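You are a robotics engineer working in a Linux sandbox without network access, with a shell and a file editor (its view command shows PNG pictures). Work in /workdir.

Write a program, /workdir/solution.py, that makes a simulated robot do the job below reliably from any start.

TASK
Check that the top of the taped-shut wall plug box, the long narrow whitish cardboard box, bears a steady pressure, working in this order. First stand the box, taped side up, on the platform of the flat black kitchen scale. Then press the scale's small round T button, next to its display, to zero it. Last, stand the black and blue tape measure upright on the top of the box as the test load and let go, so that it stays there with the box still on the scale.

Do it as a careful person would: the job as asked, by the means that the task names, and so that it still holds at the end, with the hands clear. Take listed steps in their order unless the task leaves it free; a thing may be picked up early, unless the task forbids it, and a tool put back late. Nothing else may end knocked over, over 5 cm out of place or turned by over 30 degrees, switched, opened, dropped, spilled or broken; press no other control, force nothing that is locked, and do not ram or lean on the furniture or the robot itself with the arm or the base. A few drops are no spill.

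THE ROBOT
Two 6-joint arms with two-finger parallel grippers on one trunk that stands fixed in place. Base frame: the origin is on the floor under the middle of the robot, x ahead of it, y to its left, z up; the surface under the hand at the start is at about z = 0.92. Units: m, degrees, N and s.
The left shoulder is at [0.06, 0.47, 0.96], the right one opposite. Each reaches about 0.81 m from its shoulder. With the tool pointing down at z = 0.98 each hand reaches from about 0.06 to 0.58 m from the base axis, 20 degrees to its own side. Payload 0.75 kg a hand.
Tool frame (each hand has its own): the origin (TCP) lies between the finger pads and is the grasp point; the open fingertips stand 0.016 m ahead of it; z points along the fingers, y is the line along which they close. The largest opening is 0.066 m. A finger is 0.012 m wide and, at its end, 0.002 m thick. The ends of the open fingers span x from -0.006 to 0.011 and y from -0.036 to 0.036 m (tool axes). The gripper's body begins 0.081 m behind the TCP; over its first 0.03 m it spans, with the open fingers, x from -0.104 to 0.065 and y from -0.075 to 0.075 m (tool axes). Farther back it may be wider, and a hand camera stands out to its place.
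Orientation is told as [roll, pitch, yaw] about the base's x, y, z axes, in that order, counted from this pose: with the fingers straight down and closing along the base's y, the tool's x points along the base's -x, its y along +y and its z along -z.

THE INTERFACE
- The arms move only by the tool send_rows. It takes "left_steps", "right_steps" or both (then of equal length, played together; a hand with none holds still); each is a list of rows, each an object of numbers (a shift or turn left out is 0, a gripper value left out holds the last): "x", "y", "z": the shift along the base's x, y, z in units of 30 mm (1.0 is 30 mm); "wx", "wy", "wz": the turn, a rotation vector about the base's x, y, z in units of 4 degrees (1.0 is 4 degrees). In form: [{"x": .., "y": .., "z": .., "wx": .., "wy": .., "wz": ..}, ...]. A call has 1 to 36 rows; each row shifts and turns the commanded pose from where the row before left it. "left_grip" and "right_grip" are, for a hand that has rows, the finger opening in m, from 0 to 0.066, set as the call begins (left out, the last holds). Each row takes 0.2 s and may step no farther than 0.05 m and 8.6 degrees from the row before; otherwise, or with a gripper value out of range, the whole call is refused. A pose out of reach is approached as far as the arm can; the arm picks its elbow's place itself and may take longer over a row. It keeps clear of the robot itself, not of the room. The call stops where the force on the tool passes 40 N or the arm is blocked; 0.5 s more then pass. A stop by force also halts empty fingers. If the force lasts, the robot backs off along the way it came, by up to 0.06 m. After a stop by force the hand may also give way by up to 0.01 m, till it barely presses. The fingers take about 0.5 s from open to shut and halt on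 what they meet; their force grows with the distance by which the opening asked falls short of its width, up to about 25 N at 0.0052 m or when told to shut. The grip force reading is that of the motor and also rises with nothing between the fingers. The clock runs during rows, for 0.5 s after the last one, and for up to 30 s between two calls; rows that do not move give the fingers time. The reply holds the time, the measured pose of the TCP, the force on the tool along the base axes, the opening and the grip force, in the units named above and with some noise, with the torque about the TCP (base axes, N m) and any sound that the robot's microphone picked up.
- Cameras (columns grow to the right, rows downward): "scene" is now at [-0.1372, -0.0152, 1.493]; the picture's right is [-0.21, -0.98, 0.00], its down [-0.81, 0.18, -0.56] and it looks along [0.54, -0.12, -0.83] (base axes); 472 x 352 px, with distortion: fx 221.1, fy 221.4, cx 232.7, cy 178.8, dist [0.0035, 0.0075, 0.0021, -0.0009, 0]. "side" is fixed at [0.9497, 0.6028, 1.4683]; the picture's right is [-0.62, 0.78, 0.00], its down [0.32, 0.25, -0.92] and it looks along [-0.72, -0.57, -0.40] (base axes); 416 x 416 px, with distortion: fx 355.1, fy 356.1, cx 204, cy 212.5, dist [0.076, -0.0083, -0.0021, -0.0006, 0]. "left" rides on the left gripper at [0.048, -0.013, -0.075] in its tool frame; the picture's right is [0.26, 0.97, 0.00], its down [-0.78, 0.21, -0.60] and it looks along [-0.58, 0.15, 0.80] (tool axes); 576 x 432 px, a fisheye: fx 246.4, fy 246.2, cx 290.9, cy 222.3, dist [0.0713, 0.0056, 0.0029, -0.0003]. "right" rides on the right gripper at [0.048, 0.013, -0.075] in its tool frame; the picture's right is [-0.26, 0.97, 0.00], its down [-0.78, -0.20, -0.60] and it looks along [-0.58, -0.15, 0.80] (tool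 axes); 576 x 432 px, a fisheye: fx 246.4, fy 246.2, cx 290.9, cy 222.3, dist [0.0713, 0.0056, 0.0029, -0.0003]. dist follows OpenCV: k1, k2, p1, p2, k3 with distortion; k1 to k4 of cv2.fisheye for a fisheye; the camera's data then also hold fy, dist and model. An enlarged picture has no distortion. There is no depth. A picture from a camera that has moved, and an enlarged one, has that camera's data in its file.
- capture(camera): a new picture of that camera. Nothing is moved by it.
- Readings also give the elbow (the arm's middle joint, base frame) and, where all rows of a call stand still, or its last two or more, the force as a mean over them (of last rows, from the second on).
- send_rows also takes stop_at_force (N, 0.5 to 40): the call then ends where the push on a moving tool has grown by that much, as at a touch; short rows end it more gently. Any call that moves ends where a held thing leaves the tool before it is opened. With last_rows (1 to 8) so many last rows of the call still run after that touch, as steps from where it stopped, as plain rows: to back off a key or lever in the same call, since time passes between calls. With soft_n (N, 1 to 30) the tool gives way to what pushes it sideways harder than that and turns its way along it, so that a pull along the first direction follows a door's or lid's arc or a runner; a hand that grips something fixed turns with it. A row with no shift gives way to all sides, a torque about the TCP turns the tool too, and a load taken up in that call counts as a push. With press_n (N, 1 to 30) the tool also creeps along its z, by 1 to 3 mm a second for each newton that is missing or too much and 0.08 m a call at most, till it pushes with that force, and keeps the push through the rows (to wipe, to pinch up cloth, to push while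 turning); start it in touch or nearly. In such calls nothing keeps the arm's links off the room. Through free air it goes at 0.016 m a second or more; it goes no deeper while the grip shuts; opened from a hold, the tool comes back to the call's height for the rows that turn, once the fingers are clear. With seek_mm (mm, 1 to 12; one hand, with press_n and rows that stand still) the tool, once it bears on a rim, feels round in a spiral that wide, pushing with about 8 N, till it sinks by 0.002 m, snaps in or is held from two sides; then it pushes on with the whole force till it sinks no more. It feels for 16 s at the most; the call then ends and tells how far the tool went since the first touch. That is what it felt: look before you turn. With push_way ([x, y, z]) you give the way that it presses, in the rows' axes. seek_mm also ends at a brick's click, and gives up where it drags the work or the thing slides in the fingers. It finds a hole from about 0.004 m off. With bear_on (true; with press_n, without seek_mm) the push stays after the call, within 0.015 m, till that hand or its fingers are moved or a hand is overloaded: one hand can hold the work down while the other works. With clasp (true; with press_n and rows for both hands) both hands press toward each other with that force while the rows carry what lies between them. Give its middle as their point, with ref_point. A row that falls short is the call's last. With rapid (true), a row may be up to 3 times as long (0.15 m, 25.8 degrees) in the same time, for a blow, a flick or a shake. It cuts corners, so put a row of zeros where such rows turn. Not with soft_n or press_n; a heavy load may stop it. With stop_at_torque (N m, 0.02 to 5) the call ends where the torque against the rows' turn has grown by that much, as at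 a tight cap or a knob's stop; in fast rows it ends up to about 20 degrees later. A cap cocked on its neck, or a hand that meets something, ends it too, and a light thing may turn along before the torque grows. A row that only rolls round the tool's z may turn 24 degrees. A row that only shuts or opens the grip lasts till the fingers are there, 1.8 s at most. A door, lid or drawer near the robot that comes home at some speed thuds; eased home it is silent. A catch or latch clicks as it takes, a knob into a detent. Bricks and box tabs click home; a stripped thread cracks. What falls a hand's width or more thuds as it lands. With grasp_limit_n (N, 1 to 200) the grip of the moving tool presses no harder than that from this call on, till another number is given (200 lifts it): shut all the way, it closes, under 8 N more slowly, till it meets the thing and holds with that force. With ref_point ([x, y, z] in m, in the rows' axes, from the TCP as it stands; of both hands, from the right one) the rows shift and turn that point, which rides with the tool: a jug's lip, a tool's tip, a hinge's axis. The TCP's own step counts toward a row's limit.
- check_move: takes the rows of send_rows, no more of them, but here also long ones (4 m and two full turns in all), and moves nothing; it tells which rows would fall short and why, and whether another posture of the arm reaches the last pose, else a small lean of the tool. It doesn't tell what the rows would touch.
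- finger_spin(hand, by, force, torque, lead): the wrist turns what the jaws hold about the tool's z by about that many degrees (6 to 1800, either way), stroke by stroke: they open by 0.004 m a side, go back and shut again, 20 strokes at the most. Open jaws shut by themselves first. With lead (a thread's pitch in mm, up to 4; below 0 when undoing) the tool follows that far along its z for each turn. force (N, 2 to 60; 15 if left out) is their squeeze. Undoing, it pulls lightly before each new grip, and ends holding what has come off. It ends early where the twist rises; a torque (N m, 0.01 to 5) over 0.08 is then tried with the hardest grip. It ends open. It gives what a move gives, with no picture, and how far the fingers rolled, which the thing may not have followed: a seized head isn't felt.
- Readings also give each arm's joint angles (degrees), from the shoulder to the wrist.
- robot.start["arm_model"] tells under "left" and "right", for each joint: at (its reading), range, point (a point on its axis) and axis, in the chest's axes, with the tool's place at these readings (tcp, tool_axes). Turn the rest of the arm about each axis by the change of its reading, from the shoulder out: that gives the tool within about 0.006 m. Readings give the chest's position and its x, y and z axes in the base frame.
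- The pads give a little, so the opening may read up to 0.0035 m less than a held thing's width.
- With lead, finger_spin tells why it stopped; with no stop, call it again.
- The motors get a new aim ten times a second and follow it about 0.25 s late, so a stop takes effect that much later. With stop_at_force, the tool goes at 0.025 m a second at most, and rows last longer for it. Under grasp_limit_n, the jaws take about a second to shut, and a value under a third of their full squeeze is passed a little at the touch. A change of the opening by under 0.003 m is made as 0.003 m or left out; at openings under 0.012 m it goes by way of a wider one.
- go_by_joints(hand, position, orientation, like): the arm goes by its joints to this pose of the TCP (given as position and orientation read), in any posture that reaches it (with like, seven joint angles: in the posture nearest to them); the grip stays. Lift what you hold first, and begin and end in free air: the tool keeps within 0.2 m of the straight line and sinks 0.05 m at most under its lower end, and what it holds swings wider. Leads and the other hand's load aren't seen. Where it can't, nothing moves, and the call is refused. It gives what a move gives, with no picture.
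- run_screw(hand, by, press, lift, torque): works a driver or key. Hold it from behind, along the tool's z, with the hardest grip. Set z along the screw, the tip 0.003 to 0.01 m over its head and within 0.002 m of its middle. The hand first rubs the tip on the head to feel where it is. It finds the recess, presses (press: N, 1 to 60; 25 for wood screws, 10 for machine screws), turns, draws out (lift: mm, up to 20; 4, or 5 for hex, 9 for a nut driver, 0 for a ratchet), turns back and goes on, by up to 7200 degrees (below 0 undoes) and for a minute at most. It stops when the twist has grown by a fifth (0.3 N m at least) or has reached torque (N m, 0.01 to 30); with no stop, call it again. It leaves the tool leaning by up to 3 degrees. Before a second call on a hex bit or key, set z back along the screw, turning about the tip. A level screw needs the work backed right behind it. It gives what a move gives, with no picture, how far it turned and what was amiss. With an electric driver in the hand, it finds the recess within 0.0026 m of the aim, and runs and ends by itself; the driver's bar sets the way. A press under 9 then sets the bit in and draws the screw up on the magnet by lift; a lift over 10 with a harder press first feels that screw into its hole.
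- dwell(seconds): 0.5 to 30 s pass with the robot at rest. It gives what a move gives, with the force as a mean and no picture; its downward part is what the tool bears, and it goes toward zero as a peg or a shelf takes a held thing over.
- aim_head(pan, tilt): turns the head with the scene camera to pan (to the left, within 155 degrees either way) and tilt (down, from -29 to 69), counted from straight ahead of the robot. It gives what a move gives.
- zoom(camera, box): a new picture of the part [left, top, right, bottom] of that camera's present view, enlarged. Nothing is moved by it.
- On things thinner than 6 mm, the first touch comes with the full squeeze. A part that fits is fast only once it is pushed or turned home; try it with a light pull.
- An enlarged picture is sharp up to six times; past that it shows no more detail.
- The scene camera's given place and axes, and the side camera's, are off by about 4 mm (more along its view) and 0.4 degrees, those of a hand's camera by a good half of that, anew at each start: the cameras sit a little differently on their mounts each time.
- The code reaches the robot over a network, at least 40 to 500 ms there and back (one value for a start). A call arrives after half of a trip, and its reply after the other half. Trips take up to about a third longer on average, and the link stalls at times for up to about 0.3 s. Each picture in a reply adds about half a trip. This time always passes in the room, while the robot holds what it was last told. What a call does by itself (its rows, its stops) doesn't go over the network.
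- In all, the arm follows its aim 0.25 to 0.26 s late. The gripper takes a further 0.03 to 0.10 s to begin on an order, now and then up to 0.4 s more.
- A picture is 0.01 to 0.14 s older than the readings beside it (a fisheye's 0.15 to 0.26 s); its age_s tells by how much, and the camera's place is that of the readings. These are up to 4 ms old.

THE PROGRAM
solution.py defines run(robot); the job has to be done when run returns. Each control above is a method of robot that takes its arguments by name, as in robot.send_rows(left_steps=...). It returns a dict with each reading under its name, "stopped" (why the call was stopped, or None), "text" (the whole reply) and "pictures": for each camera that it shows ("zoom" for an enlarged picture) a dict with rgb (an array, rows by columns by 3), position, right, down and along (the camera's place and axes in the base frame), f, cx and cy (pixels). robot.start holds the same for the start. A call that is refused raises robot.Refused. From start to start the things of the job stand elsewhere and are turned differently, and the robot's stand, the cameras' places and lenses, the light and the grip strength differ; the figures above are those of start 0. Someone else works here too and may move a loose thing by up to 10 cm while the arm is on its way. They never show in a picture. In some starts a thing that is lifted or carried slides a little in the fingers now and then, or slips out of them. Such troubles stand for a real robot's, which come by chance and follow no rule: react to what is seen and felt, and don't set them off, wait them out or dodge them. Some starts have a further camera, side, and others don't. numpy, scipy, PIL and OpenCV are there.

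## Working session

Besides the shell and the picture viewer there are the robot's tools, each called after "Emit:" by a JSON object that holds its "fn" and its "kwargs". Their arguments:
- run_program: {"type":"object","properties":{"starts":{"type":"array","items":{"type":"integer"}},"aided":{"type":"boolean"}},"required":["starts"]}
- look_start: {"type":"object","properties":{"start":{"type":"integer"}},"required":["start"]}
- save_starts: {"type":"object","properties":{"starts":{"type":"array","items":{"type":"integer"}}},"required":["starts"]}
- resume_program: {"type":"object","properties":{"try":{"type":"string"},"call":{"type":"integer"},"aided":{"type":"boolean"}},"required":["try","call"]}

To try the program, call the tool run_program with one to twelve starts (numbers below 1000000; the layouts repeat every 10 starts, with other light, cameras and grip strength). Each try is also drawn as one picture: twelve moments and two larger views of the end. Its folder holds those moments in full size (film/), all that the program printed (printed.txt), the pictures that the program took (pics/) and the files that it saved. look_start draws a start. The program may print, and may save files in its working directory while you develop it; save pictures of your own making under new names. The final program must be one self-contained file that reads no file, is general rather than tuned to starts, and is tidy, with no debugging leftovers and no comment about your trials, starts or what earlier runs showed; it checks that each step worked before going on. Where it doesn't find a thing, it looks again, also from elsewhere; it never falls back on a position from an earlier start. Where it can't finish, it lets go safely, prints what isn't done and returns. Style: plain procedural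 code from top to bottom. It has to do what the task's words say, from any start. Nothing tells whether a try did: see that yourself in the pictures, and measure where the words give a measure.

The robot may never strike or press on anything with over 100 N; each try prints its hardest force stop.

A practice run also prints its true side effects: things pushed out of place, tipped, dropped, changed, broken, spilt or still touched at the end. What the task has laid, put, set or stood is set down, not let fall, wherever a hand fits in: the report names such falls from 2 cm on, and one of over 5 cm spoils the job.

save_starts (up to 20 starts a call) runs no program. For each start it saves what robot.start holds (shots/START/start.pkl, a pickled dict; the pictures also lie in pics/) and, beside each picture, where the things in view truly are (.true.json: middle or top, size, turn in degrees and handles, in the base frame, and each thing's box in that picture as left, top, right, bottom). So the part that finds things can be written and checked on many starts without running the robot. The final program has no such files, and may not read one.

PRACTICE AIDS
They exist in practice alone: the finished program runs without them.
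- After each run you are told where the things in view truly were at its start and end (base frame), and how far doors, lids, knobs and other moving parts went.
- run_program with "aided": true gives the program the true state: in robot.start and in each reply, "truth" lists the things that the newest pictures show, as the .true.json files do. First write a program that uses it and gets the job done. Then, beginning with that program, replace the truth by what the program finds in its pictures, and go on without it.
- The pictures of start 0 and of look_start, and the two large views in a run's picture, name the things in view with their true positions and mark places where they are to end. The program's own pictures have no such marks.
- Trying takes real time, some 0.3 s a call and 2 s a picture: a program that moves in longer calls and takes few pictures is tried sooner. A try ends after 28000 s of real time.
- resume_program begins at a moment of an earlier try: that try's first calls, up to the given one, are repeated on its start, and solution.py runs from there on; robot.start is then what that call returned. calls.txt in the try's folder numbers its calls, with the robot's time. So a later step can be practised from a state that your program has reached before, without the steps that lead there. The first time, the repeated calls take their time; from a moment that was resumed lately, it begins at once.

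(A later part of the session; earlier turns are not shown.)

View /workdir/v/a.png

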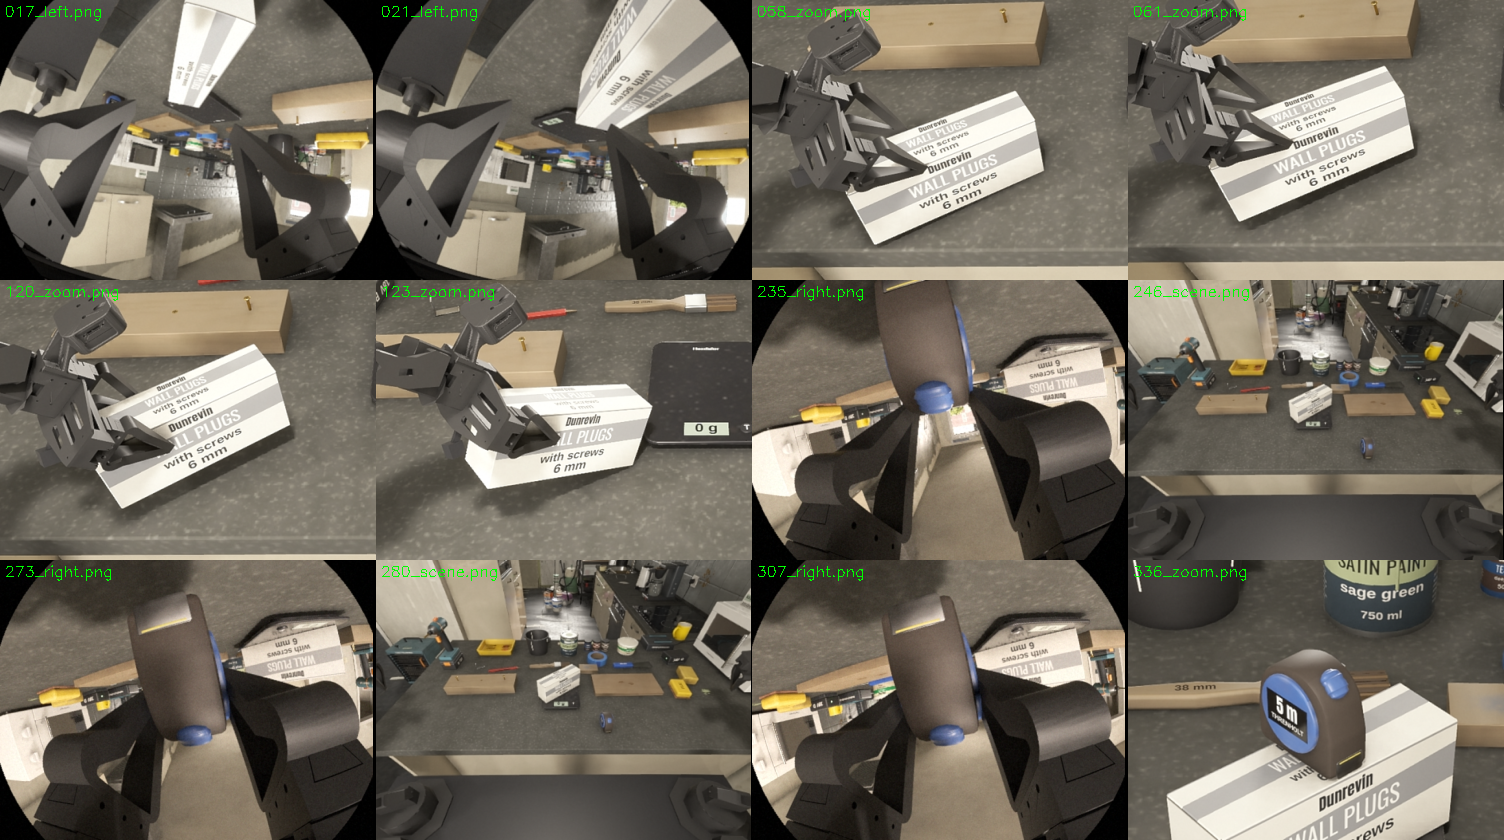

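View /workdir/v/b.png

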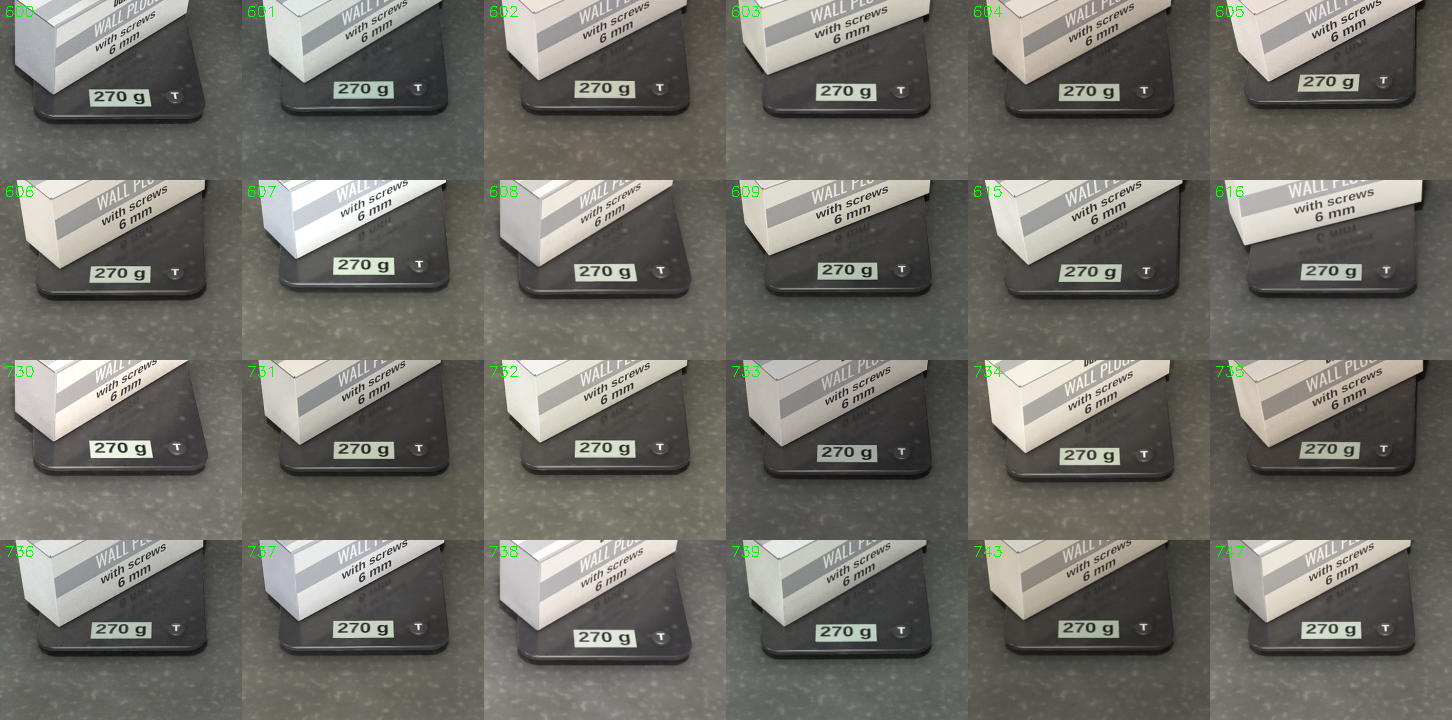

